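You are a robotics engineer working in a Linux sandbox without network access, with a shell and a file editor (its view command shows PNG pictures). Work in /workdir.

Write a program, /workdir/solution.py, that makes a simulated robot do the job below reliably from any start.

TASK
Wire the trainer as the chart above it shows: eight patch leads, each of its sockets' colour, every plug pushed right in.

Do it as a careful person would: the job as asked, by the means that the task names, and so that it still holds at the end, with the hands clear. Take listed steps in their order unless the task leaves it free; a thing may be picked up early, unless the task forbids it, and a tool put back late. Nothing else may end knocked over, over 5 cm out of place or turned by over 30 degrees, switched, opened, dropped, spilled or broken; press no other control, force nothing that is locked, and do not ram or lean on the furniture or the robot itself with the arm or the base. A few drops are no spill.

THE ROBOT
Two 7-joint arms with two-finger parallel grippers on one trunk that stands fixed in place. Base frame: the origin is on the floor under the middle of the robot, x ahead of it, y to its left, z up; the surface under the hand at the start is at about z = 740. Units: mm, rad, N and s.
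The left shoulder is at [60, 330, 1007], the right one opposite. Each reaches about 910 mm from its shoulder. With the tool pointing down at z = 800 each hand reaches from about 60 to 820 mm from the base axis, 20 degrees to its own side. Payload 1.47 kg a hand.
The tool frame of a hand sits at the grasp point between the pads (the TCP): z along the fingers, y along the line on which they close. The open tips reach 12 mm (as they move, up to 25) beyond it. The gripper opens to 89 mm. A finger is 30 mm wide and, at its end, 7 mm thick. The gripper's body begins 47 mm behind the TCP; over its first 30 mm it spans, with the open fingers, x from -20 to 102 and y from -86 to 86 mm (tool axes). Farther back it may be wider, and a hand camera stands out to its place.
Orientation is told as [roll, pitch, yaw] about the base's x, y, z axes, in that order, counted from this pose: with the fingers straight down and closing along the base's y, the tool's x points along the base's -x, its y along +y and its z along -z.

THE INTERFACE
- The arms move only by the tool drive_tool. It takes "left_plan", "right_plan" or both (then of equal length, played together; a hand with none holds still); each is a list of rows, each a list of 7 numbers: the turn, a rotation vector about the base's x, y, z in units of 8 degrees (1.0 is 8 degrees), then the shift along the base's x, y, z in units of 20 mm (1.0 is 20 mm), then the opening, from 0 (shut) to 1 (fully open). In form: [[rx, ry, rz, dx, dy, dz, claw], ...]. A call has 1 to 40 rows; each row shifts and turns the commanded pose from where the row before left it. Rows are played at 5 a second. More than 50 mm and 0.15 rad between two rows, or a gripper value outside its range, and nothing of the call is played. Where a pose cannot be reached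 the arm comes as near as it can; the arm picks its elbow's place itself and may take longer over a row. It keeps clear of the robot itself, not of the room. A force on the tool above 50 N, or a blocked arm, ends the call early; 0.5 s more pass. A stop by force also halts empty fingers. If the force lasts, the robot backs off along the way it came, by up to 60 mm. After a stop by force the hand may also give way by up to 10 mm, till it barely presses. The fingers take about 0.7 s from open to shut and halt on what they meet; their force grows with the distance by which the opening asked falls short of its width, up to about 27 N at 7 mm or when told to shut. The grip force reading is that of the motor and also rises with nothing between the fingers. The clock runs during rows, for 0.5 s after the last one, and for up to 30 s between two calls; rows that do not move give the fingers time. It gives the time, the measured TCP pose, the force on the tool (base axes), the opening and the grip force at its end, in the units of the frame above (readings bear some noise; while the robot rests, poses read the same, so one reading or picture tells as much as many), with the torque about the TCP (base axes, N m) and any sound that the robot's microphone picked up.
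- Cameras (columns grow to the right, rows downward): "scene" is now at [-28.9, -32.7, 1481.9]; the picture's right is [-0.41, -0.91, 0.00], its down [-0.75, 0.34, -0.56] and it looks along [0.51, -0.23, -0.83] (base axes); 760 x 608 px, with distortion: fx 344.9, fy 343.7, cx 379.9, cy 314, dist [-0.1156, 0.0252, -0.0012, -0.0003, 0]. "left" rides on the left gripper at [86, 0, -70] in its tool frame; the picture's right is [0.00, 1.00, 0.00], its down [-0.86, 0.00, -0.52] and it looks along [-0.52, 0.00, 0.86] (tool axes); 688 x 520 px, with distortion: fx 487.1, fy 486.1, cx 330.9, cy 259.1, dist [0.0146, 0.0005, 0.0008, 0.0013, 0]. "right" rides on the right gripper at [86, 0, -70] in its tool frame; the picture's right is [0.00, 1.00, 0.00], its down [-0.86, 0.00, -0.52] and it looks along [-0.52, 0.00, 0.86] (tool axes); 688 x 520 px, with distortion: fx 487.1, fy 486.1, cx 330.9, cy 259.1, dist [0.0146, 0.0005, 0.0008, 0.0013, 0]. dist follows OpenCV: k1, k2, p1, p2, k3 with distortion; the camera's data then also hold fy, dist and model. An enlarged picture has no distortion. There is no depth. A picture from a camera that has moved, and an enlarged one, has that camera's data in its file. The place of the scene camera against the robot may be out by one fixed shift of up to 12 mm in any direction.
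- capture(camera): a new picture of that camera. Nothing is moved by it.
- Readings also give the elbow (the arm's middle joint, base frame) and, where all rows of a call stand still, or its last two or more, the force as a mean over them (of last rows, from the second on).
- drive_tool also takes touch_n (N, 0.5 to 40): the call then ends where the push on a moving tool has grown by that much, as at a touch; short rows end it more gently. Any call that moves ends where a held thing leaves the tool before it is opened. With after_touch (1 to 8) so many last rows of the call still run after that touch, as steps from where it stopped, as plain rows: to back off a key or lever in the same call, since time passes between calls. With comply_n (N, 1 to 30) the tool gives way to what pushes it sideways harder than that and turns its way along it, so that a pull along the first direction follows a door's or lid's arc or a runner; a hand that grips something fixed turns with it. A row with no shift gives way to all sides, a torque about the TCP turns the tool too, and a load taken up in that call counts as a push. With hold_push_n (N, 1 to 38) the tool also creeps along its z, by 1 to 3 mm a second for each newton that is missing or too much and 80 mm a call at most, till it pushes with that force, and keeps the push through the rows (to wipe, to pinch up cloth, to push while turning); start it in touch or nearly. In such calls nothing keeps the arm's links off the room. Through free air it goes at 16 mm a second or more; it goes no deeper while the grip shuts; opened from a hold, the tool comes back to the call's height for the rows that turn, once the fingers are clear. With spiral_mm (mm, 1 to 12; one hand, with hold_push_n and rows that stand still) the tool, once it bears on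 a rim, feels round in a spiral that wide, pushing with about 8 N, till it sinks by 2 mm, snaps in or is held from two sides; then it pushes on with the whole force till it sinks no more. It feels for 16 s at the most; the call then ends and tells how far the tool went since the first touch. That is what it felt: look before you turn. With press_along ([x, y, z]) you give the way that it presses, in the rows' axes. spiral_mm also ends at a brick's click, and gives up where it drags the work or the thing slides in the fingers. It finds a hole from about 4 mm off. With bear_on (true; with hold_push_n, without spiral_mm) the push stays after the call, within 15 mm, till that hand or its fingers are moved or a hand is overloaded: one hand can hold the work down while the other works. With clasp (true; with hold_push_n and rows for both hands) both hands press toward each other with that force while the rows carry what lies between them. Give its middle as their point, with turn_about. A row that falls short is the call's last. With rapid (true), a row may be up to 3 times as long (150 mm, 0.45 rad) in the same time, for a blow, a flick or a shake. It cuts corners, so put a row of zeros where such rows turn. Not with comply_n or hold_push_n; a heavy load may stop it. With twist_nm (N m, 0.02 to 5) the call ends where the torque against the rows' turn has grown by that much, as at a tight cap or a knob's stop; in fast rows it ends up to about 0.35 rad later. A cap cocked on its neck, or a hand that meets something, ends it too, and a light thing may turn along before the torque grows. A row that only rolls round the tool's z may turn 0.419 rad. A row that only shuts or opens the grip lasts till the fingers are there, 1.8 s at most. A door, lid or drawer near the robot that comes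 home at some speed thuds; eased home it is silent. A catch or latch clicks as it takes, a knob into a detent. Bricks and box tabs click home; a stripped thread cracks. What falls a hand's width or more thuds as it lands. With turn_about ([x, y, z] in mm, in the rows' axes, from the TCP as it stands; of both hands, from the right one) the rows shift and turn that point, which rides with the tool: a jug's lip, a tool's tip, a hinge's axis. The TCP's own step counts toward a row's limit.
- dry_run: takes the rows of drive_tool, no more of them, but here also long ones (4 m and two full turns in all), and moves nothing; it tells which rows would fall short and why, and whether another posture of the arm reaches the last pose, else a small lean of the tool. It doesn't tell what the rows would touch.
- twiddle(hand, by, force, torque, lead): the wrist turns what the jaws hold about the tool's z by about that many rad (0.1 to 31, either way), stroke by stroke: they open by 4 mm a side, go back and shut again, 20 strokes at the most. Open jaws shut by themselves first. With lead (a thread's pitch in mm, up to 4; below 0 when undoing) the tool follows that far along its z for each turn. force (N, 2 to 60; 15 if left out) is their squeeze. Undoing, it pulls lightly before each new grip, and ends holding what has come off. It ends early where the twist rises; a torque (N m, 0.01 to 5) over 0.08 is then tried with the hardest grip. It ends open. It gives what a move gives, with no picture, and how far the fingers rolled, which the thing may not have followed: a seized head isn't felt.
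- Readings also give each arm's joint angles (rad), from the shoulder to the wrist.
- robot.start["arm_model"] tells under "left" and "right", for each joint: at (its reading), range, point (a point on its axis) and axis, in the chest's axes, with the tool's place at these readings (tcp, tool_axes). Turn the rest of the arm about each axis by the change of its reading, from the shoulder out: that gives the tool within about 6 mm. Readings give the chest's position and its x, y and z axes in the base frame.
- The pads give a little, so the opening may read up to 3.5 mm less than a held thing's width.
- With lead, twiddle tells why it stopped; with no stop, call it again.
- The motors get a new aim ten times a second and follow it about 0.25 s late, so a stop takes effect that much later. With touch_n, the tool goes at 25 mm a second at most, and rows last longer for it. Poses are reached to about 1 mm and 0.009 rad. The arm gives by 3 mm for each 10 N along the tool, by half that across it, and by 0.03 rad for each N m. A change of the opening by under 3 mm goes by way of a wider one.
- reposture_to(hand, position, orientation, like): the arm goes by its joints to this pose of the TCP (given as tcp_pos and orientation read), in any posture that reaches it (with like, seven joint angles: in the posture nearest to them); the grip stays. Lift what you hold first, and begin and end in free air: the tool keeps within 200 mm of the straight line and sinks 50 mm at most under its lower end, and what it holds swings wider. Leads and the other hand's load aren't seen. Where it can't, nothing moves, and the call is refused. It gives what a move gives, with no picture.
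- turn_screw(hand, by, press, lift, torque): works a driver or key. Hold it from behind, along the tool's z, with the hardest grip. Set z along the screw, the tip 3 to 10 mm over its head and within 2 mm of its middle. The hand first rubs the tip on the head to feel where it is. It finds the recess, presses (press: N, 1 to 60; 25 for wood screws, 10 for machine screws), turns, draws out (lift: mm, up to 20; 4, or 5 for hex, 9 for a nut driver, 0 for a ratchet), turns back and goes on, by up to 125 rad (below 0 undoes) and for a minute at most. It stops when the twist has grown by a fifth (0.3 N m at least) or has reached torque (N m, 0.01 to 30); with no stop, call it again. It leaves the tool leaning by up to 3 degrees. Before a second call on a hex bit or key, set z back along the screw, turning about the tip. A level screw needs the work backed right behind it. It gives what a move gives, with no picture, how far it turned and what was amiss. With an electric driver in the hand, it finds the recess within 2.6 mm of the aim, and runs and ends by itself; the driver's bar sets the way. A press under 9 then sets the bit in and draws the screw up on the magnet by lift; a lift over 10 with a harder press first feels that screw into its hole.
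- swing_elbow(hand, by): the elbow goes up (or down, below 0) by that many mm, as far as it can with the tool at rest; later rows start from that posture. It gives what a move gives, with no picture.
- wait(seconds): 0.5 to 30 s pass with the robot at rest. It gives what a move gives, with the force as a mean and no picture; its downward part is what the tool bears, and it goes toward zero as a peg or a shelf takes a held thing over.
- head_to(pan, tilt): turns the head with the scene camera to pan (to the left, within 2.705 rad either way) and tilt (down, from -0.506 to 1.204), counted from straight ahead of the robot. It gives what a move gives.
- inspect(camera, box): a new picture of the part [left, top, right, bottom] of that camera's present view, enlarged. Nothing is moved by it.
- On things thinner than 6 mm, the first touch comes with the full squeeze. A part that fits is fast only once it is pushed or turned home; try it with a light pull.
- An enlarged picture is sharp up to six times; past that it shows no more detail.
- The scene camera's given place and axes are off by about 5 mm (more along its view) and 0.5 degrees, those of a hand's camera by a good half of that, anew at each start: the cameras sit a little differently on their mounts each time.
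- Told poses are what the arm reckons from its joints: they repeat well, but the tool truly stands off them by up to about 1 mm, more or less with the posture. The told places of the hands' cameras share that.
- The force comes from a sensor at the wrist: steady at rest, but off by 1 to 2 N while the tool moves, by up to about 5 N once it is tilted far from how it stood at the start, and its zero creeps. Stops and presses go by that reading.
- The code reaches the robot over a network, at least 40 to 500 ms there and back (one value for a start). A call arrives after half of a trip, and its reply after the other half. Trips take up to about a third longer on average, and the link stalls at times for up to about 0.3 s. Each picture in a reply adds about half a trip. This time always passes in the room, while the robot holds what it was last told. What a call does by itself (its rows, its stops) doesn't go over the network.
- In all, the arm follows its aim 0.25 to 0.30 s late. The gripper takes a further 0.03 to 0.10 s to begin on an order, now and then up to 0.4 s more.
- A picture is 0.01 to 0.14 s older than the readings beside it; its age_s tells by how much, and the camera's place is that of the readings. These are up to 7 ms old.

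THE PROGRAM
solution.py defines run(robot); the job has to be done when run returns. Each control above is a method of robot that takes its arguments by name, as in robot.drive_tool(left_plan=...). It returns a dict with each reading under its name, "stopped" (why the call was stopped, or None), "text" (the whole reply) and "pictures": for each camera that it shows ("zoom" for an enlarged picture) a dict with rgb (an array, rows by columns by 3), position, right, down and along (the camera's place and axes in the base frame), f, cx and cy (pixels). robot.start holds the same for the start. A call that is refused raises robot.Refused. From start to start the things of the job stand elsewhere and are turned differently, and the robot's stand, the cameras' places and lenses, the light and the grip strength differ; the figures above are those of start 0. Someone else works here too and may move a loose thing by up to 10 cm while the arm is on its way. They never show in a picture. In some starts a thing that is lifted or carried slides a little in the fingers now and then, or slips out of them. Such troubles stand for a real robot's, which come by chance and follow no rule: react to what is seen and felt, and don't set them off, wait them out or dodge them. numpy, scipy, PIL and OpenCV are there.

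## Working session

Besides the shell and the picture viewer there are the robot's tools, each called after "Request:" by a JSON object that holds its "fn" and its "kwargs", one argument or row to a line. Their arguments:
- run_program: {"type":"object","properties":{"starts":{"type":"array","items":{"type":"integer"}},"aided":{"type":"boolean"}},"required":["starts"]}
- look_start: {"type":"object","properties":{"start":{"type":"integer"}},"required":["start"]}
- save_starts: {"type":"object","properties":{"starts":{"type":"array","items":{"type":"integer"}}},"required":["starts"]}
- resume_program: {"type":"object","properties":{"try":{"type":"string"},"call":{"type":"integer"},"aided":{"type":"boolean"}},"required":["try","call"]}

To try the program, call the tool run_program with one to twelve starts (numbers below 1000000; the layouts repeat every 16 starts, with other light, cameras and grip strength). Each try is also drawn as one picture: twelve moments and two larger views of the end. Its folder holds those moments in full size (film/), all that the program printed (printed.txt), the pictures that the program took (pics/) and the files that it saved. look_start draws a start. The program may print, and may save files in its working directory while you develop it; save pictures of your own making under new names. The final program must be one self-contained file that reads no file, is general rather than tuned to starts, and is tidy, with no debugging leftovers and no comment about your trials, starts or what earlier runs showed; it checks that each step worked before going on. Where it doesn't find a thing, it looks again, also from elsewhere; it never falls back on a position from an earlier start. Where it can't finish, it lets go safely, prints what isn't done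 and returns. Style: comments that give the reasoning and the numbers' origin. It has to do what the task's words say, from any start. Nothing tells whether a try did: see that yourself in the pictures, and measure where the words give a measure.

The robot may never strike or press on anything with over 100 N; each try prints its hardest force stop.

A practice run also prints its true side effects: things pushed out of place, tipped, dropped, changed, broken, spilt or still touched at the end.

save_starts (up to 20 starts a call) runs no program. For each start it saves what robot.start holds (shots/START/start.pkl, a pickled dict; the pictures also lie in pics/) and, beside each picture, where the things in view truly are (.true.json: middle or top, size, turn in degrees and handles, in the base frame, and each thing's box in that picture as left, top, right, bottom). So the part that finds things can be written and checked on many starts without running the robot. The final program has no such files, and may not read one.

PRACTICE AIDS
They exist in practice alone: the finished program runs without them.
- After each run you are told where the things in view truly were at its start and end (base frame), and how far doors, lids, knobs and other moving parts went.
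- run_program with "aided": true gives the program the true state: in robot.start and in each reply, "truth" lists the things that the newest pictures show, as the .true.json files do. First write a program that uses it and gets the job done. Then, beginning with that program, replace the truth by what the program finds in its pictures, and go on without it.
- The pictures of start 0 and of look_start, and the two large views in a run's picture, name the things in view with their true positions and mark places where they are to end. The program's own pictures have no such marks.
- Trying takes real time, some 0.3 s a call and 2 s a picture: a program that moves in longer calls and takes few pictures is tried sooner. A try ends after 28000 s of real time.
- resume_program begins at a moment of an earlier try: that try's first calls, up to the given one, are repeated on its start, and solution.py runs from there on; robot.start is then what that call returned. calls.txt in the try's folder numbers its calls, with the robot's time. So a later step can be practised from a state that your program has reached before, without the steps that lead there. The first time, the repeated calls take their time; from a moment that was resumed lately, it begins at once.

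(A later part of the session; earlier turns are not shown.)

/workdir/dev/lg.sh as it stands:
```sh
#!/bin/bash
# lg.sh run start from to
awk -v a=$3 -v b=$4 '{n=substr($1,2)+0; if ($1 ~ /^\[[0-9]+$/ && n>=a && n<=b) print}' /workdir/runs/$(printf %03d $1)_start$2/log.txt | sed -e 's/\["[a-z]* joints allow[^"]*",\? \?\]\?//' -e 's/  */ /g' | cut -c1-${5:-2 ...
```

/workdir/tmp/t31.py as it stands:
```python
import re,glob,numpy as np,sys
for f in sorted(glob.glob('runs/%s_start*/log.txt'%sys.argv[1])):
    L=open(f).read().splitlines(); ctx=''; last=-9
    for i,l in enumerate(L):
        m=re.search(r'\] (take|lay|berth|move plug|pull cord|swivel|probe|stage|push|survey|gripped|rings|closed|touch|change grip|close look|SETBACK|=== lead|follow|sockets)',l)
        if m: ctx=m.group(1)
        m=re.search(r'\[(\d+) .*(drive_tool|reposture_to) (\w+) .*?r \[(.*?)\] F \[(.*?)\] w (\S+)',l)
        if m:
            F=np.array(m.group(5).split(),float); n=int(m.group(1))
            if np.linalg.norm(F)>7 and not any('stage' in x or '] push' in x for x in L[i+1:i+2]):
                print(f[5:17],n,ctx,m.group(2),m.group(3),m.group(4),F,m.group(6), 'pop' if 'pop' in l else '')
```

```bash
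cd /workdir; dev/lg.sh 21 63 126 185 260 | grep -vE "capture|drive_tool|reposture|survey|way in" | sed -e 's/ q \[[^]]*\]//' | cut -c1-170; echo; dev/lg.sh 21 63 267 330 260 | grep -vE "capture|drive_tool|reposture|survey|way in" | cut -c1-170
```

```text
[126 256s 487r] shot
[126 256s 487r] === lead 3 13 13
[131 263s 498r] free plug doubts [11, 13] [[300.0], [97.0]]
[131 263s 498r] free plug 13 [-119.9 -247.2 6.5] [-0.51 -0.86 0. ] expected [-175.87 -263.57 6.5 ] [-0.26 -0.97 0. ]
[131 263s 499r] berth yellow [-119.9 -247.2 6.5] [-0.51 -0.86 0. ] to [-165. -250. 6.5] [-0. -1. 0.] (90, 0, 19.0, 26.0) 0.6494173511849404
[131 263s 499r] take right yellow [-119.9 -247.2 6.5] [-0.51 -0.86 0. ] Grip(slant=90, twist=0, behind=19.0, opening=26.0) (0.0, 0.0) 0.6494173511849404
[133 268s 505r] close look [([-0.7, -0.7], np.float64(0.84))]
[136 275s 512r] touch [-0.38 -0.19 0.93]
[137 275s 513r] at hand -1.9 0.0 0 score 0.98
[138 276s 515r] closed 19.0 12.1
[141 286s 539r] change grip [0.24 0.01 1.68]
[143 288s 544r] touch [-0.36 0.71 0.78]
[144 288s 546r] at hand -4.6 -0.0 -0 score 0.94
[145 290s 548r] closed 12.4 12.1
[148 299s 572r] swivel 0.9 0.2 [ 0.46 1.06 1.04 0.9 -1.05 2.02 -0.41] [-0.23 1.01 1.2 1.42 -0.34 0.73 -1.84]
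[151 304s 588r] gripped front 2.2 (91) rear 2.5 (0.078) aside -1.2
[151 304s 588r] rings [0, 1, 2, 3, 5, 9, 10] bench [2.75 2.86 0.95] hole [-0.05 0.14 -0.05]
[153 308s 597r] probe (0, 0) from [-8.54 -0.24 -0.05] to [-4.51 -0.62 0.12] F [-1.77 0.53 1.1 ]
[156 312s 605r] probe (1.8, 0) from [-7.76 1.26 0.19] to [-2.39 1.26 -1.41] F [-0.99 0.9 -0.11]
[159 315s 612r] probe (-1.8, 0) from [-7.65 -2.47 0.38] to [-4.42 -2.11 -0.05] F [-1.56 1.06 0.99]
[162 319s 620r] probe (0, 1.8) from [-8.94 -0.81 2.15] to [-4.45 -0.44 2.34] F [-1.56 0.65 1.1 ]
[165 323s 629r] probe (0, -1.8) from [-8.67 -0.37 -1.2 ] to [ 3. 0.82 -1.78] F [1.77 1.34 1.39]
[168 325s 637r] gripped front 1.6 (94) rear -5.7 (0.084) aside -1.2
[168 325s 637r] rings [0, 1, 2, 3, 5, 9, 10] bench [1.5 3.57 0.39] hole [0.11 0.19 0.11]
[170 330s 645r] probe (0, 0) from [-10.31 -0.09 1.12] to [-3.69 -0.33 1.04] F [-1.27 1.05 1.68]
[173 333s 653r] probe (2.2, 2.2) from [-8.25 1.71 2.94] to [-3.9 1.71 3.34] F [-1.34 0.6 1.73]
[176 337s 661r] probe (-2.2, -2.2) from [-8.27 -2.15 -1.03] to [-3.89 -2.53 -1.31] F [-1.91 0.69 1.33]
[179 340s 670r] probe (2.2, -2.2) from [-7.56 2.02 -1.87] to [-3.69 2.12 -1.53] F [-1.56 0.81 1.5 ]
[182 344s 677r] probe (-2.2, 2.2) from [-7.3 -2.44 2.59] to [-3.98 -1.75 3.84] F [-1.7 0.48 1.39]
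[184 348s 686r] SETBACK the pin didn't go into socket 3
[184 348s 686r] swivel 10.2 0.0 [-0.2 0.99 1.16 1.4 -0.29 0.73 -1.87] [ 0.24 0.68 0.79 1.71 -0.22 0.52 2.56]
[184 348s 687r] refused it found no way there; nothing moved
[185 351s 696r] swivel 0.0 0.0 [ 0.03 0.82 0.95 1.56 -0.22 0.62 0.32] [ 0.24 0.68 0.79 1.71 -0.22 0.52 2.56]

[267 520s 1043r] shot
[267 520s 1043r] === lead 5 14 14
[272 527s 1052r] free plug doubts [12, 14] [[300.0, 300.0, 300.0, 42.0], [300.0, 300.0, 93.0, 236.0]]
[272 527s 1052r] free plug 12 [-205.25 -193.27 6.5 ] [-0.43 -0.9 0. ] expected [-206.03 -200. 6.5 ] [-0.32 -0.95 0. ]
[272 527s 1052r] free plug 14 [-110.13 -295.48 6.5 ] [-0.45 -0.89 0. ] expected [-165. -307. 6.5] [-0. -1. 0.]
[272 527s 1053r] berth green [-110.13 -295.48 6.5 ] [-0.45 -0.89 0. ] to [-150. -307. 6.5] [-0. -1. 0.] (90, 0, 19.0, 26.0) 0.5905738731606973
[272 527s 1053r] take right green [-110.13 -295.48 6.5 ] [-0.45 -0.89 0. ] Grip(slant=90, twist=0, behind=19.0, opening=26.0) (0.0, 0.0) 0.5905738731606973
[274 532s 1060r] close look [([-0.7, -0.2], np.float64(0.81))]
[277 538s 1066r] touch [ 0.04 -0.19 0.83]
[278 538s 1068r] at hand -0.2 0.0 0 score 1.00
[279 540s 1070r] closed 19.0 12.1
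[282 549s 1095r] change grip [-0.18 0.43 2.18]
[284 552s 1101r] touch [-0.28 0.33 1.58]
[285 552s 1102r] at hand -2.5 -0.9 -12 score 0.73
[286 553s 1105r] closed 14.4 12.1
[289 562s 1128r] swivel 0.8 0.2 [ 0.17 0.86 1.02 1.3 -0.93 1.85 -0.41] [-0.4 1.04 1.32 1.42 -0.45 0.97 -1.91]
[292 566s 1141r] gripped front 0.4 (76) rear 2.4 (0.097) aside -0.0
[292 566s 1141r] rings [2, 4, 5, 7] bench [1.99 3.14 0.64] hole [-0.01 0.02 -0.01]
[294 571s 1152r] probe (0, 0) from [-8.59 0.04 0.03] to [2.08 0.13 1.52] F [-1.56 0.8 1. ]
[297 575s 1160r] probe (1.8, 0) from [-0.95 0.81 -0.45] to [3.18 1.85 0.97] F [1.41 1.06 1.14]
[300 578s 1167r] probe (-1.8, 0) from [-1.1 -0.02 0.6 ] to [-0.71 -2.21 0.83] F [0.35 1.06 1.43]
[303 582s 1177r] probe (0, 1.8) from [-6.16 -0.83 1.55] to [ 2.21 -0.03 1.44] F [-1.55 1.67 0.18]
[306 586s 1186r] probe (0, -1.8) from [-4.04 0.39 0.7 ] to [2.74 0.04 0.26] F [0.71 1.31 3.61]
[309 588s 1194r] gripped front -1.5 (99) rear 3.5 (0.110) aside 0.0
[309 588s 1194r] rings [2, 4, 5, 6, 7, 15] bench [2.31 3.14 0.35] hole [-0.01 -0.05 -0.01]
[311 592s 1202r] probe (0, 0) from [-8.98 0.7 0.03] to [-6.04 -0.78 -0.52] F [-0.57 0.77 0.83]
[314 596s 1209r] probe (2.2, 2.2) from [-10.59 1.64 2.4 ] to [-7.34 2.22 2.44] F [-2.12 0.63 0.38]
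[317 600s 1219r] probe (-2.2, -2.2) from [-11.32 -2.19 -2.55] to [-1.35 -2.06 -0.28] F [0.42 1.51 2.65]
[320 603s 1227r] probe (2.2, -2.2) from [-7.26 1.45 -2.49] to [-7.02 2.09 -1.47] F [-2.33 1.04 0.67]
[323 607s 1237r] probe (-2.2, 2.2) from [-12.19 -2.07 2.29] to [-6.48 -1.59 1.86] F [-0.5 0.36 0.53]
[325 610s 1246r] SETBACK the pin didn't go into socket 5
[325 610s 1246r] swivel 12.9 1.0 [-0.37 1. 1.26 1.4 -0.38 0.97 -1.95] [-0.06 0.87 1.12 1.73 -0.67 0.62 2.79]
[325 610s 1247r] refused it found no way there; nothing moved
[326 614s 1256r] swivel 0.1 0.0 [-0.2 0.91 1.17 1.58 -0.48 0.77 0.4 ] [0.27 0.58 0.68 1.77 0.02 0.51 2.35]
[328 619s 1269r] SETBACK the right hand was stopped: stopped in row 7 (right hand): the force on the tool changed by as much as was asked; the commanded pose now lies on 
```

```bash
cd /workdir; grep -n "def gripped_plug" -A42 src/45_plugs.py; grep -h "held thing left" runs/02[01]_*/log.txt | grep drive_tool | sed -e 's/ q \[[^]]*\]//' | cut -c1-140
```

```text
248:def gripped_plug(view, pose, likely):
249-    """How a plug sits in the fingers (tool axes), or None if it can't be made out. `likely` gives
250-    its place along its own axis, which the camera can't tell, as it sees the plug nearly end-on.
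251-
252-    Two arcs show on the hand's side: the rim of the body's face, as the first sharp edge beyond the
253-    body, and the end of the tail, which is lighter than the cone below it."""
254-    back, side = np.cross(likely.pin, [0, 1, 0]), np.array([0, 1.0, 0])
255-    image = cv2.GaussianBlur(view.rgb.astype(np.float32), (0, 0), 0.8)
256-    shifts, asides, t = np.arange(-10, 10, 0.1), np.arange(-6, 6.1, 0.25), np.linspace(-0.9, 0.9, 15)[:, None]
257-
258-    def arcs(behind, radius, asides):
259-        points = (likely.at(behind) + radius * (np.cos(t) * back + np.sin(t) * side)
260-                  + shifts[:, None, None, None] * back + asides[:, None, None] * side)
261-        return view.sample(image, pose[0] + points.reshape(len(shifts), -1, 3) @ pose[1].T).reshape(points.shape)
262-
263-    def step(values, reach):
264-        return np.roll(values, -reach, 0) - np.roll(values, reach, 0)
265-
266-    rims = np.percentile(np.linalg.norm(step(arcs(0, BODY_R, asides), 4), axis=3), 35, axis=2)[5:-5]
267-    # The plug is seldom more than 3 mm off its usual place; an edge further off is more often a shadow.
268-    rims *= np.exp(-(asides / 8) ** 2)
269-    rim = rims.max(1)
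270-    likelier = rim * np.exp(-(shifts[5:-5] / 5) ** 2)
271-    peaks = np.flatnonzero((rim == ndimage.maximum_filter1d(rim, 15)) & (likelier > max(18, 0.3 * likelier.max())))
272-    if not len(peaks):
273-        return None
274-    front, aside = shifts[5 + peaks[0]], asides[rims[peaks[0]].argmax()]
275-    # Now and then the pads hold it askew, turned about their hold 27 mm behind its face.
276-    aside *= abs(aside) > 1.1
277-    tail_aside = aside * (1 - PLUG_LEN / 27)
278-    light = np.log(arcs(PLUG_LEN, TAIL_R, tail_aside + asides[np.abs(asides) < 1.6]).max(3) + 10).mean(2)
279-    # Taking off the broad change leaves the sharp one, without the shading of the cone.
280-    end = (step(light, 9) / 3 - step(light, 3))[10:-10].max(1)
281-    end *= np.exp(-((shifts[10:-10] + 0.5 * front) / 7) ** 2)
282-    rear = shifts[10 + end.argmax()] if end.max() > 0.02 else 0.0
283-    DEV["grip"] = front, asides[rims[peaks[0]].argmax()], rear, rim[peaks[0]]  # DEV
284-    DEV_log("gripped", "front %.1f (%.0f) rear %.1f (%.3f) aside %.1f" % (front, rim[peaks[0]], rear, end.max(), aside))  # DEV
285-    face = likely.face + front * back + aside * side
286-    return Plug(likely.colour, face, face - likely.at(PLUG_LEN) - rear * back - tail_aside * side)
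287-
288-
289-def plug_at_hand(view, likely):
290-    """A lying plug that is between the fingers or near them, about where `likely` is. None if it can't be
[465 978s 1683r]     drive_tool left 2.2s 3.9r [305.1 289.3 792.5] F [-0.6  0.  -0.1] w 0.0 stopped in row 2 (left hand): the held thing lef
[113 204s 349r]     drive_tool right 2.9s 4.9r [549.4 -31.1 845.8] F [-0.1 -0.2 -0.7] w 0.0 stopped in row 3 (right hand): the held thing le
[1027 1895s 3182r]     drive_tool left 2.3s 10.8r [ 293.1 -135.6  852.6] F [ 6.  -1.9  2.3] w 28.1 stopped in row 2 (left hand): the held th
[379 729s 1465r]     drive_tool right 2.1s 7.6r [545.5 135.7 812.1] F [-0.7  0.3  0.9] w 12.8 stopped in row 4 (right hand): the held thing 
```

```bash
cd /workdir; dev/lg.sh 21 62 1010 1030 260 | grep -vE "capture|way in" | sed -e 's/ q \[[^]]*\]//' | cut -c1-200; python tmp/t31.py '02[01]' | cut -c1-200 | tail -20
```

```text
[1010 1857s 3108r] drive_tool left 3.8s 7.4r [433.3 93. 980.5] F [ 0.1 0.6 -0.1] w 12.0 
[1010 1861s 3108r] SETBACK the red plug sits badly in the fingers
[1010 1861s 3108r] swivel 1.5 1.4 [ 1.86 -0.72 -1.31 2.21 -0.23 1.01 -2.1 ] [ 2.79 -1.46 -1.41 2.29 -1.59 1.14 -2.71]
[1011 1861s 3114r] reposture_to left 2.6s 5.8r [ 262. -147.8 899.6] F [0.4 0.3 0.2] w 12.0 
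[1012 1864s 3127r] drive_tool left 5.3s 12.7r [ 261.4 -147.3 785. ] F [0.7 0.9 0.2] w 12.0 
[1013 1869s 3131r] drive_tool left 1.9s 4.8r [ 261. -147.6 769.2] F [0.8 0.8 0.5] w 12.0 stopped in row 5 (left hand): TOUCH 
[1014 1871s 3133r] drive_tool left 1.2s 2.0r [ 261. -147.6 769.3] F [0.4 0.5 0.2] w 25.9 
[1015 1872s 3138r] drive_tool left 1.8s 4.5r [ 261.4 -107. 854.9] F [0.2 0.3 0.5] w 25.9 
[1016 1874s 3143r] drive_tool left 5.7s 5.5r [261.3 -72.7 965.9] F [0. 0.7 0.4] w 25.9 
[1017 1880s 3145r] shot
[1017 1880s 3145r] === lead 0 9 9
[1018 1880s 3148r] reposture_to left 3.0s 3.5r [ 311.1 -11. 1079.6] F [ 0.7 0.5 -0.2] w 25.9 
[1019 1882s 3150r] reposture_to left 1.7s 2.0r [ 366.3 -77.8 1006.3] F [-0.1 0.4 -0.2] w 25.9 
[1020 1884s 3152r] drive_tool left 1.5s 1.8r [ 365.9 -77.7 1006.5] F [ 0.3 0.7 -0.2] w 88.8 
[1022 1886s 3155r] drive_tool left 1.8s 1.4r [ 365.9 -77.7 1006.5] F [ 0.2 0.4 -0.1] w 25.7 
[1022 1888s 3156r] survey [-80. 12.] r(-204,-68) 0.94 c0/0 y(-75,-48) 0.41 c230/13
[1022 1888s 3156r] free plug doubts [9] [[46.0]]
[1022 1888s 3156r] free plug 9 [-204.43 -68.65 6.5 ] [-0.69 -0.73 0. ] expected [-195. -82. 6.5] [ 0. -1. 0.]
[1022 1888s 3156r] take left red [-204.43 -68.65 6.5 ] [-0.69 -0.73 0. ] Grip(slant=60.0, twist=0, behind=19.0, opening=26.0) (0.0, 0.0) 0.34403696940637474
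[1023 1888s 3159r] reposture_to left 3.6s 4.4r [ 544. -240.1 1133.4] F [ 1.2 0.7 -0.7] w 25.7 
[1024 1891s 3161r] reposture_to left 2.1s 2.2r [ 525.1 -206.6 1185.6] F [ 1.2 0.8 -0.2] w 25.7 
[1025 1893s 3166r] reposture_to left 1.7s 4.4r [ 311.7 -110.5 861.8] F [ 16.8 -13. 6.2] w 29.5 
[1026 1895s 3171r] close look [([3.1, 0.4], np.float64(0.79))]
[1027 1895s 3182r] drive_tool left 2.3s 10.8r [ 293.1 -135.6 852.6] F [ 6. -1.9 2.3] w 28.1 stopped in row 2 (left hand): the held thing left the tool; the commanded pose is now the measured one 
[1027 1897s 3182r] SETBACK the left hand was stopped: stopped in row 2 (left hand): the held thing left the tool; the commanded pose is now the measured one
[1028 1897s 3195r] drive_tool left 5.6s 13.8r [ 310.2 -108.3 962.9] F [ 0. 0.3 -0.6] w 26.4 
[1029 1903s 3197r] shot
[1029 1903s 3197r] === lead 0 9 9
[1030 1903s 3199r] reposture_to left 2.3s 2.2r [ 343.6 -266.7 1126.4] F [ 0.6 0.6 -0.5] w 26.4 
020_start48/ 493 take reposture_to left  658.1  -34.9 1300.3 [-0.1 -5.4  4.8] 25.7 
020_start48/ 511 rings drive_tool left  449.2 -112.6  831.4 [-4.3 -2.7  5. ] 11.9 
020_start49/ 366 === lead reposture_to right  370.1 -163.   931.1 [ 16.1  13.8 -15. ] 29.9 
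020_start50/ 328 rings drive_tool left 461.9 354.3 918.6 [0.8 2.2 8.9] 12.0 
020_start50/ 1031 swivel reposture_to left 436.7 282.4 976.9 [-1.6  6.6 -8.4] 12.0 
020_start50/ 1036 rings drive_tool left 487.3 270.6 946.5 [-4.6  7.5 -7.1] 12.0 
020_start51/ 542 touch drive_tool left 487.6 361.2 773.7 [0.5 1.5 9.1] 9.9 
020_start52/ 382 === lead reposture_to left  669.4  237.6 1142.9 [ 0.7 -5.8 -5. ] 26.0 
020_start53/ 629 touch drive_tool left 356.6 250.7 772.3 [-0.2 -2.3  7.2] 2.0 
021_start62/ 1025 take reposture_to left  311.7 -110.5  861.8 [ 16.8 -13.    6.2] 29.5 
021_start63/ 327 swivel reposture_to right 495.7 166.4 889.7 [ 27.5 -24.7  -7.8] 12.1 
021_start63/ 328 swivel drive_tool right 502.6 161.6 870.  [ 8.1 -8.   0. ] 12.1 
021_start65/ 183 take reposture_to right  628.  -226.2 1245.3 [ 0.   5.7 -5.3] 25.5 
021_start65/ 196 swivel reposture_to right  398.3 -159.4  907.5 [-0.6  5.3 -4.9] 12.0 
021_start65/ 197 swivel drive_tool right  439.1 -159.6  866.2 [-0.4  5.4 -4.9] 12.0 
021_start65/ 199 rings drive_tool right  437.4 -117.2  843.7 [-0.6  5.3 -4.8] 12.0 
021_start65/ 200 rings drive_tool right  449.4 -116.5  831.9 [-3.5  5.8 -2.3] 12.0 
021_start65/ 206 push drive_tool right  455.5 -117.3  826.9 [-0.8  5.3 -4.6] 16.8 
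021_start65/ 211 === lead reposture_to right  532.5  -97.3 1213.4 [ 0.3  5.5 -5.3] 26.0 
```

```bash
cd /workdir; dev/lg.sh 21 63 758 799 260 | grep -vE "capture|way in|drive_tool|reposture" | cut -c1-170; ls runs/021_start63/c07[6-9]*.pkl; cat dev/pv.py
```

```text
[758 1451s 2688r] shot
[758 1451s 2688r] === lead 1 8 8
[762 1456s 2695r] survey [-80. 247.] b(-150,359) 0.86 c0/0
[762 1456s 2696r] free plug doubts [8] [[41.0]]
[762 1456s 2696r] free plug 8 [-150.4 359.77 6.5 ] [0.59 0.81 0. ] expected [-160.87 347.57 6.5 ] [-0.26 0.97 0. ]
[762 1456s 2696r] take left blue [-150.4 359.77 6.5 ] [0.59 0.81 0. ] Grip(slant=60.0, twist=0, behind=19.0, opening=26.0) (0.0, 0.0) 0.4409963700098221
[765 1463s 2706r] close look [([5.5, 2.4], np.float64(0.62))]
[768 1470s 2712r] touch [0.31 0.09 1.98]
[769 1470s 2713r] at hand 0.1 1.0 0 score 0.90
[770 1472s 2715r] closed 19.0 12.1
[773 1481s 2737r] swivel 0.4 0.2 [ 1.7 -1.15 -1.24 2.4 -1.54 1.66 -1.2 ] [ 2.02 -1.23 -1.53 1.5 -0.57 1.43 -2.25]
[776 1485s 2749r] gripped front -1.0 (98) rear 0.9 (0.084) aside 0.0
[776 1485s 2749r] rings [] bench [ 0.85 -0.42 1.46] hole [0. 0. 0.]
[778 1486s 2752r] rings [] bench [ 0.85 -0.42 1.46] hole [0. 0. 0.]
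[780 1487s 2757r] rings [0] bench [1.12 0.58 1.52] hole [0. 0. 0.]
[782 1492s 2768r] probe (0, 0) from [-9.64 -0.12 -0.45] to [ 9.36 -0.4 -0.73] F [-1.91 -0.13 -2.35]
[783 1493s 2770r] stage False [13.36 0.32 0.58] [13.16 -0.63 -0.76] F [-2.33 -1.03 -2.42]
[784 1494s 2773r] stage False [17.36 0.83 1.19] [15.4 -0.22 -0.56] F [-6.29 -1.81 -1.59]
[785 1495s 2776r] stage False [21.36 1. 1.64] [17.47 -0.47 -0.58] F [-8.84 -1.08 -1.49]
[786 1496s 2778r] stage False [25.36 1.37 2.1 ] [18.82 -0.52 -0.75] F [-15.55 -2.08 -0.58]
[787 1498s 2781r] stage True [29.36 1.79 2.69] [20.75 -0.46 -0.62] F [-21.64 -2.46 1.57]
[788 1499s 2783r] push True [20.75 -0.45 -0.63] F [-3.32 -0.47 -1.7 ]
[792 1503s 2793r] stage True [19.63 -0.12 -0.03] [15.85 0.08 -0.45] F [-9.83 0.41 2.03]
[793 1504s 2795r] stage True [23.63 -0.18 0.34] [16.78 -0.18 -0.95] F [-16.83 0.71 3.18]
[794 1505s 2797r] push True [16.49 0.04 -1.04] F [-2.4 0.26 -0.72]
[799 1510s 2806r] shot
[799 1510s 2806r] === lead 0 9 9
runs/021_start63/c0761.pkl
runs/021_start63/c0765.pkl
runs/021_start63/c0769.pkl
runs/021_start63/c0772.pkl
runs/021_start63/c0776.pkl
runs/021_start63/c0778.pkl
runs/021_start63/c0780.pkl
runs/021_start63/c0797.pkl
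runs/021_start63/c0799.pkl
# pv.py cols width run:start:call ... -> tmp/a.png
exec(open('/workdir/dev/off.py').read())
c,w=int(sys.argv[1]),int(sys.argv[2]); ims=[]
for a in sys.argv[3:]:
    r,s,n=map(int,a.split(':'))
    fs=sorted(glob.glob(f'/workdir/runs/{r:03d}_start{s}/c*.pkl')); ns=[int(f[-8:-4]) for f in fs]; n=max(k for k in ns if k<=n)
    v,pose,b,st=load(r,n,s); im=v.rgb[...,::-1].copy()
    if pose is not None: im=im[::-1,::-1].copy()
    h=int(w*520/688); k=min(w/im.shape[1],h/im.shape[0]); im=cv2.resize(im,None,fx=k,fy=k,interpolation=cv2.INTER_AREA)
    o=np.zeros((h,w,3),np.uint8); o[:im.shape[0],:im.shape[1]]=im[:h,:w]; cv2.putText(o,f'{r}:{s}:{n}',(4,14),0,0.5,(0,0,255),1); ims.append(o)
while len(ims)%c: ims.append(ims[0]*0)
cv2.imwrite('/workdir/tmp/a.png',np.vstack([np.hstack(ims[i:i+c]) for i in range(0,len(ims),c)]))
```

```bash
cd /workdir; python dev/pv.py 3 500 21:63:761 21:63:772 21:63:776 21:63:778 21:63:780 21:63:797
```

```text
(no output)
```

View /workdir/tmp/a.png

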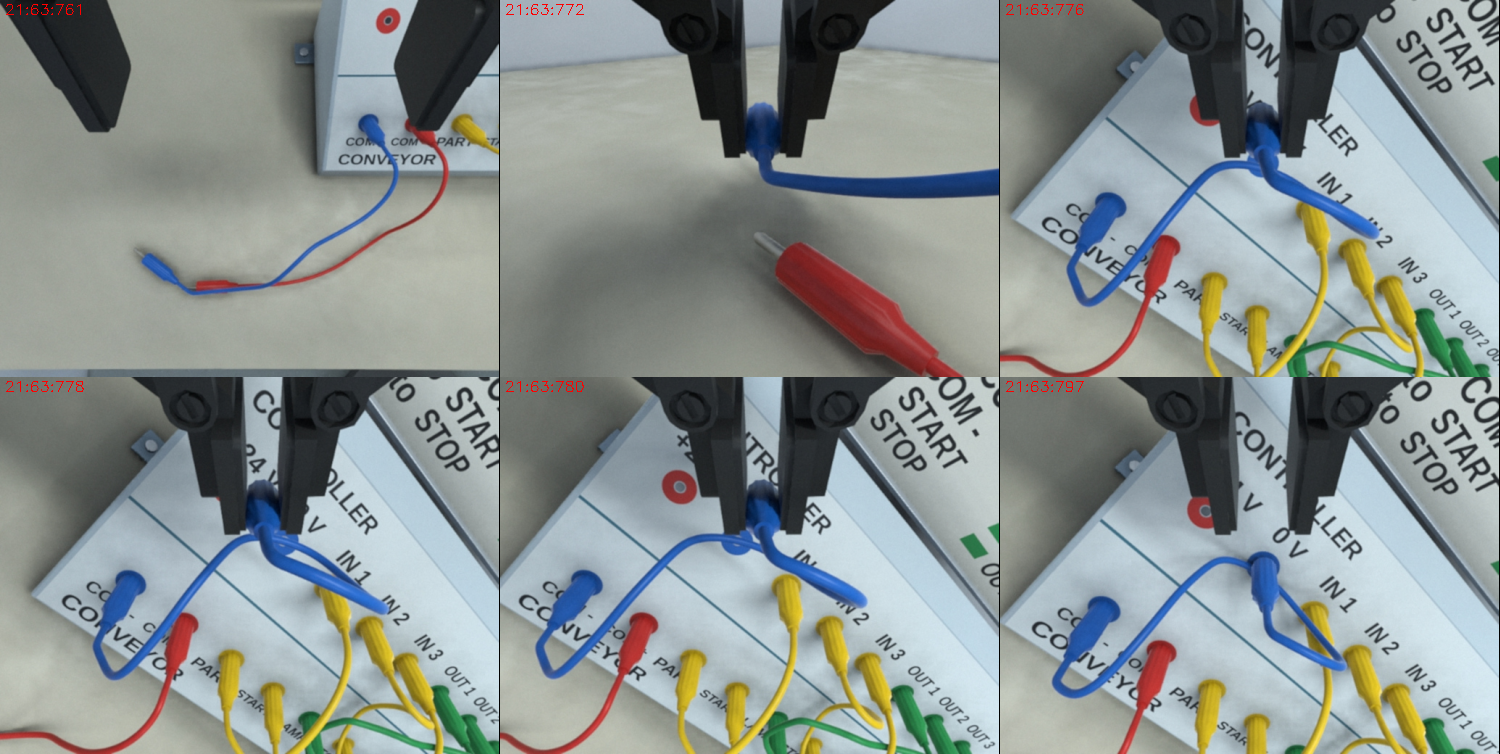

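```bash
cd /workdir; ls runs/021_start62/c04[4-7]*.pkl | tr '\n' ' '; dev/lg.sh 21 62 447 480 260 | grep -vE "capture|way in|drive_tool|reposture" | cut -c1-250; python dev/pv.py 3 560 21:62:450 21:62:454 21:62:458 21:62:462 21:62:466 21:62:469
```

```text
runs/021_start62/c0440.pkl runs/021_start62/c0443.pkl runs/021_start62/c0449.pkl runs/021_start62/c0452.pkl runs/021_start62/c0456.pkl runs/021_start62/c0460.pkl runs/021_start62/c0464.pkl runs/021_start62/c0468.pkl runs/021_start62/c0479.pkl [449 896s 1656r] shot
[449 896s 1656r] === lead 4 10 10
[453 901s 1664r] survey [-80. -28.] r(-96,170) 0.82 c0/0 r(-124,145) 0.79 c0/0 y(-162,123) 0.96 c0/0
[453 901s 1665r] free plug doubts [11, 10] [[28.0], [198.0]]
[453 901s 1665r] free plug 11 [-162.76 123.14 6.5 ] [-0.06 1. 0. ] expected [-161.92 129.97 6.5 ] [0.04 1. 0. ]
[457 907s 1673r] survey [-80. -28.] r(-96,170) 0.89 c0/0 r(-123,145) 0.96 c0/0 y(-162,123) 0.96 c0/0
[457 907s 1674r] free plug doubts [11, 10] [[19.0], [197.0]]
[457 907s 1674r] free plug 11 [-162.37 123.13 6.5 ] [-0.05 1. 0. ] expected [-162.76 123.14 6.5 ] [-0.06 1. 0. ]
[461 914s 1682r] survey [-80. 153.] r(-95,171) 0.95 c0/0 r(-123,146) 0.95 c0/0 y(-162,124) 0.94 c0/0 b(108,279) 0.97 c0/0 b(71,277) 0.97 c0/0
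[461 914s 1683r] free plug doubts [11, 10] [[21.0], [190.0]]
[461 914s 1683r] free plug 11 [-162.54 124.58 6.5 ] [-0.06 1. 0. ] expected [-162.37 123.13 6.5 ] [-0.05 1. 0. ]
[465 920s 1692r] survey [-80. -27.] r(-96,171) 0.93 c0/0 r(-124,146) 0.97 c0/0 y(-163,123) 0.96 c0/0 y(-70,73) 0.41 c79/0 y(-124,-30) 0.49 c195/36
[465 920s 1692r] free plug doubts [11, 10] [[23.0], [191.0]]
[465 920s 1692r] free plug 11 [-163.06 123.78 6.5 ] [-0.05 1. 0. ] expected [-162.54 124.58 6.5 ] [-0.06 1. 0. ]
[469 927s 1701r] survey [-80. 63.] r(-96,170) 0.95 c0/0 r(-124,145) 0.95 c0/0 y(-162,124) 0.96 c0/0
[469 927s 1701r] stretches [([-160.0, 75.0], 7.3), ([-158.0, 49.0], 7.0), ([-158.0, 28.0], 7.0), ([-160.0, 96.0], 8.7), ([-163.0, 116.0], 27.7)]
[469 927s 1701r] pull cord yellow [-160. 75. 1.5] to [-195. -34. 6.5] [ 0. -1. 0.] (90, 0, np.int64(0), 26.0) 0.0
[469 927s 1701r] take left yellow [-160. 75. 1.5] [-0. 1. 0.] Grip(slant=90, twist=0, behind=np.int64(0), opening=26.0) (0.0, 0.0) 0.0
[473 937s 1714r] touch [-0.46 0.12 -0.81]
[474 938s 1716r] closed 0.0 2.9
[477 958s 1761r] SETBACK the free yellow plug couldn't be taken as it lay
[479 964s 1766r] shot
[479 964s 1766r] === lead 4 10 10
```

View /workdir/tmp/a.png

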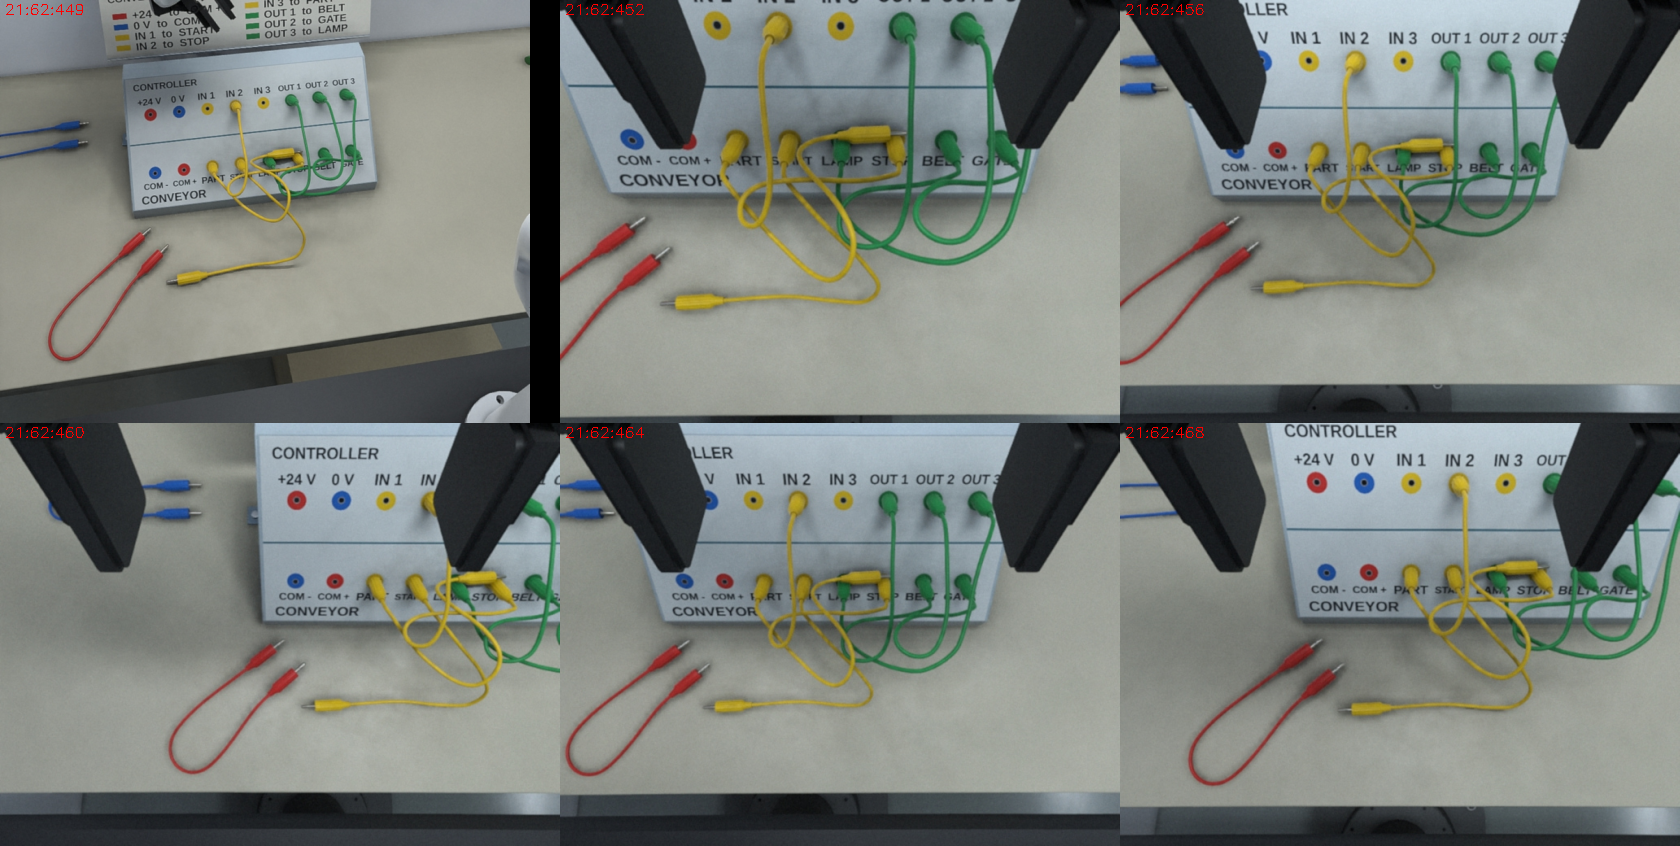

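```bash
cd /workdir; grep -n "def bare_cords" -A32 src/45_plugs.py; cat dev/ed.py; cat dev/e11.py; cat dev/feas.py | head -40; grep -h "stretches" runs/0{18,19,20,21}_*/log.txt | cut -c1-200 | head -30
```

```text
167:def bare_cords(view, bench, plugged, colour, near):
168-    """Straight stretches of cord with room for a finger on each side, the nearest to a point first.
169-    Each is given as a plug whose face is the stretch's middle."""
170-    plane, found = Flat(view, bench, plugged, CORD_R), []
171-    own, every = plane.of(view.colours()[colour]), plane.of(np.max(list(view.colours().values()), axis=0))
172-    x, y, _ = np.moveaxis(bench.local(plane.points), -1, 0)
173-    # The loops of finished leads hang over the bench up to 70 mm from the trainer.
174-    cells = np.argwhere((own > 0.5) & (x > BENCH_FRONT + 8) & ((x < BOX_FRONT - 70) | (np.abs(y) > BOX_SIDE + 25))
175-                        & (np.linalg.norm(plane.points - near, axis=2) < 220))
176-    if not len(cells):
177-        return found
178-    line = plane.match(own, cells, [([(a, 0) for a in range(-12, 13, 2)], 1.0)])
179-    sides = plane.match(every, cells, [([(a, side * s) for a in range(-16, 17, 4) for s in (6, 9, 12, 15, 18)
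180-                                         for side in (-1, 1)], 1.0)])
181-    score = np.where(line > 0.5, line - 8 * sides, -np.inf)
182-    points = plane.points[tuple(cells.T)]
183-    for k in np.argsort(np.linalg.norm(points - near, axis=1) / 60 - score.max(0)):
184-        if score[:, k].max() > 0 and all(np.linalg.norm(points[k] - p.face) > 20 for p in found):
185-            angle = plane.ANGLES[score[:, k].argmax()]
186-            found.append(Plug(colour, points[k], bench.way([np.cos(angle), np.sin(angle), 0])))
187-    return found
188-
189-
190-def surroundings(view, plug, others):
191-    """Two maps in squares of 1 mm, with a lying plug's face in the middle: of everything that the
192-    picture shows of leads beside it, and of what among that stands as high as a plug."""
193-    own = cv2.dilate(hull_mask(view, [plug.rims()]), np.ones((3, 3), np.uint8),
194-                     iterations=int(np.ceil(1.5 * view.K[0, 0] / np.linalg.norm(plug.face - view.eye))))
195-    other = np.max([chance * (1 - own) if colour == plug.colour else chance
196-                    for colour, chance in view.colours().items()], axis=0)
197-    steps = np.arange(-AROUND, AROUND + 1.0)
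198-    points = plug.at(steps)[:, None] + steps[:, None] * np.cross(UP, plug.pin)
199-    leads = view.sample(other, points - 2 * UP)
def sub(f,a,b):
    f='/workdir/src/'+f; s=open(f).read(); assert s.count(a)==1,(f,a,s.count(a)); open(f,'w').write(s.replace(a,b))
J='60_job.py'
def between(f,a,b,new):
    p='/workdir/src/'+f; s=open(p).read(); i=s.index(a); j=s.index(b,i); open(p,'w').write(s[:i]+new+s[j:])
P='55_plans.py'; R='50_rig.py'
DEV["truth"]=False
_tai=Job.take_as_it_lies; _seen=set()
def _forced(self,plug,ways,anchor):
    if anchor not in _seen:
        _seen.add(anchor); return None
    return _tai(self,plug,ways,anchor)
Job.take_as_it_lies=_forced
_nl=Job.next_lead
def _short(self):
    return None if {5,6,7}<=self.plugged or DEV["n"]>420 else _nl(self)
Job.next_lead=_short
exec(open('/workdir/dev/off.py').read())
B=pickle.load(open('/workdir/tmp/benches.pkl','rb')); P=pickle.load(open('/workdir/tmp/plugs.pkl','rb'))
PAIRS=[(0,9),(1,8),(2,11),(3,13),(4,10),(5,14),(6,15),(7,12)]
def fake(s):
    st=start(s); _R=Rig.__init__; Rig.__init__=lambda *a:None; job=Job(None); Rig.__init__=_R; rig=job.rig
    rig.now=dict(st); rig.arms={h:Arm(st,h) for h in HANDS}; rig.parked=set(); rig.cords=np.zeros((0,4)); rig.bench=Bench([*B[s][0][:2],740],B[s][1]); rig.aim={}
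    job.colours=cols; job.leads=[Lead(u,l,cols[l]) for u,l in PAIRS]
    plugs=[Plug(*p) for side in P[s] for p in side]
    job.litter.plugs=plugs
    for p in plugs:
        m=min((q for q in plugs if q is not p and q.colour==p.colour),key=lambda q:abs(np.linalg.norm(q.face-p.face)-38)+50*(1-q.pin@p.pin))
        pts=np.vstack([p.at(np.arange(-10,150,1.0)),np.linspace(p.at(150),m.at(150),40)])
        for o in (-2,0,2): job.litter.maps[p.colour][job.litter.index(job.bench,pts+[o,0,0])]=True
    return job
[469 927s 1701r] stretches [([-160.0, 75.0], 7.3), ([-158.0, 49.0], 7.0), ([-158.0, 28.0], 7.0), ([-160.0, 96.0], 8.7), ([-163.0, 116.0], 27.7)]
[499 996s 1804r] stretches [([-177.0, 92.0], 3.6), ([-174.0, 72.0], 3.6), ([-171.0, 52.0], 3.5), ([-170.0, 32.0], 3.4), ([-170.0, 11.0], 3.5), ([-179.0, 112.0], 3.7), ([-170.0, -10.0], 3.4), ([-183.0,
[531 1066s 1918r] stretches [([-175.0, 81.0], 3.4), ([-177.0, 103.0], 3.4), ([-172.0, 61.0], 3.1), ([-171.0, 41.0], 3.0), ([-171.0, 21.0], 3.2), ([-172.0, 1.0], 3.0), ([-178.0, 123.0], 3.5), ([-182.0,
[716 1341s 2536r] stretches [([142.0, 310.0], 0.1), ([117.0, 271.0], 9.9), ([130.0, 291.0], 10.8), ([176.0, 293.0], 6.9), ([151.0, 328.0], 0.1), ([186.0, 311.0], 6.8), ([165.0, 275.0], 7.2), ([150.0, 
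[428 900s 1640r] stretches [([-246.0, 50.0], 1.2), ([-226.0, 44.0], 1.1), ([-207.0, 37.0], 1.0), ([-187.0, 31.0], 0.7), ([-179.0, 103.0], 1.7), ([-175.0, 83.0], 1.7), ([-182.0, 123.0], 1.7), ([-168.0,
[508 910s 1671r] stretches [([-165.0, 255.0], 3.5), ([-163.0, 234.0], 3.4), ([-164.0, 201.0], 2.9), ([-166.0, 178.0], 2.7), ([-169.0, 156.0], 2.7), ([-168.0, 132.0], 2.4), ([-159.0, 114.0], 2.0), ([-1
[229 448s 812r] stretches [([-196.0, -263.0], 2.7), ([-190.0, -222.0], 2.3), ([-194.0, -242.0], 2.4), ([-166.0, -277.0], 57.7), ([-186.0, -201.0], 2.3), ([-163.0, -244.0], 52.5), ([-146.0, -273.0], 99
[245 480s 854r] stretches [([-190.0, -223.0], 2.4), ([-196.0, -264.0], 2.8), ([-194.0, -244.0], 2.5), ([-168.0, -277.0], 49.3), ([-186.0, -203.0], 2.4), ([-160.0, -247.0], 64.6), ([-148.0, -275.0], 99
```

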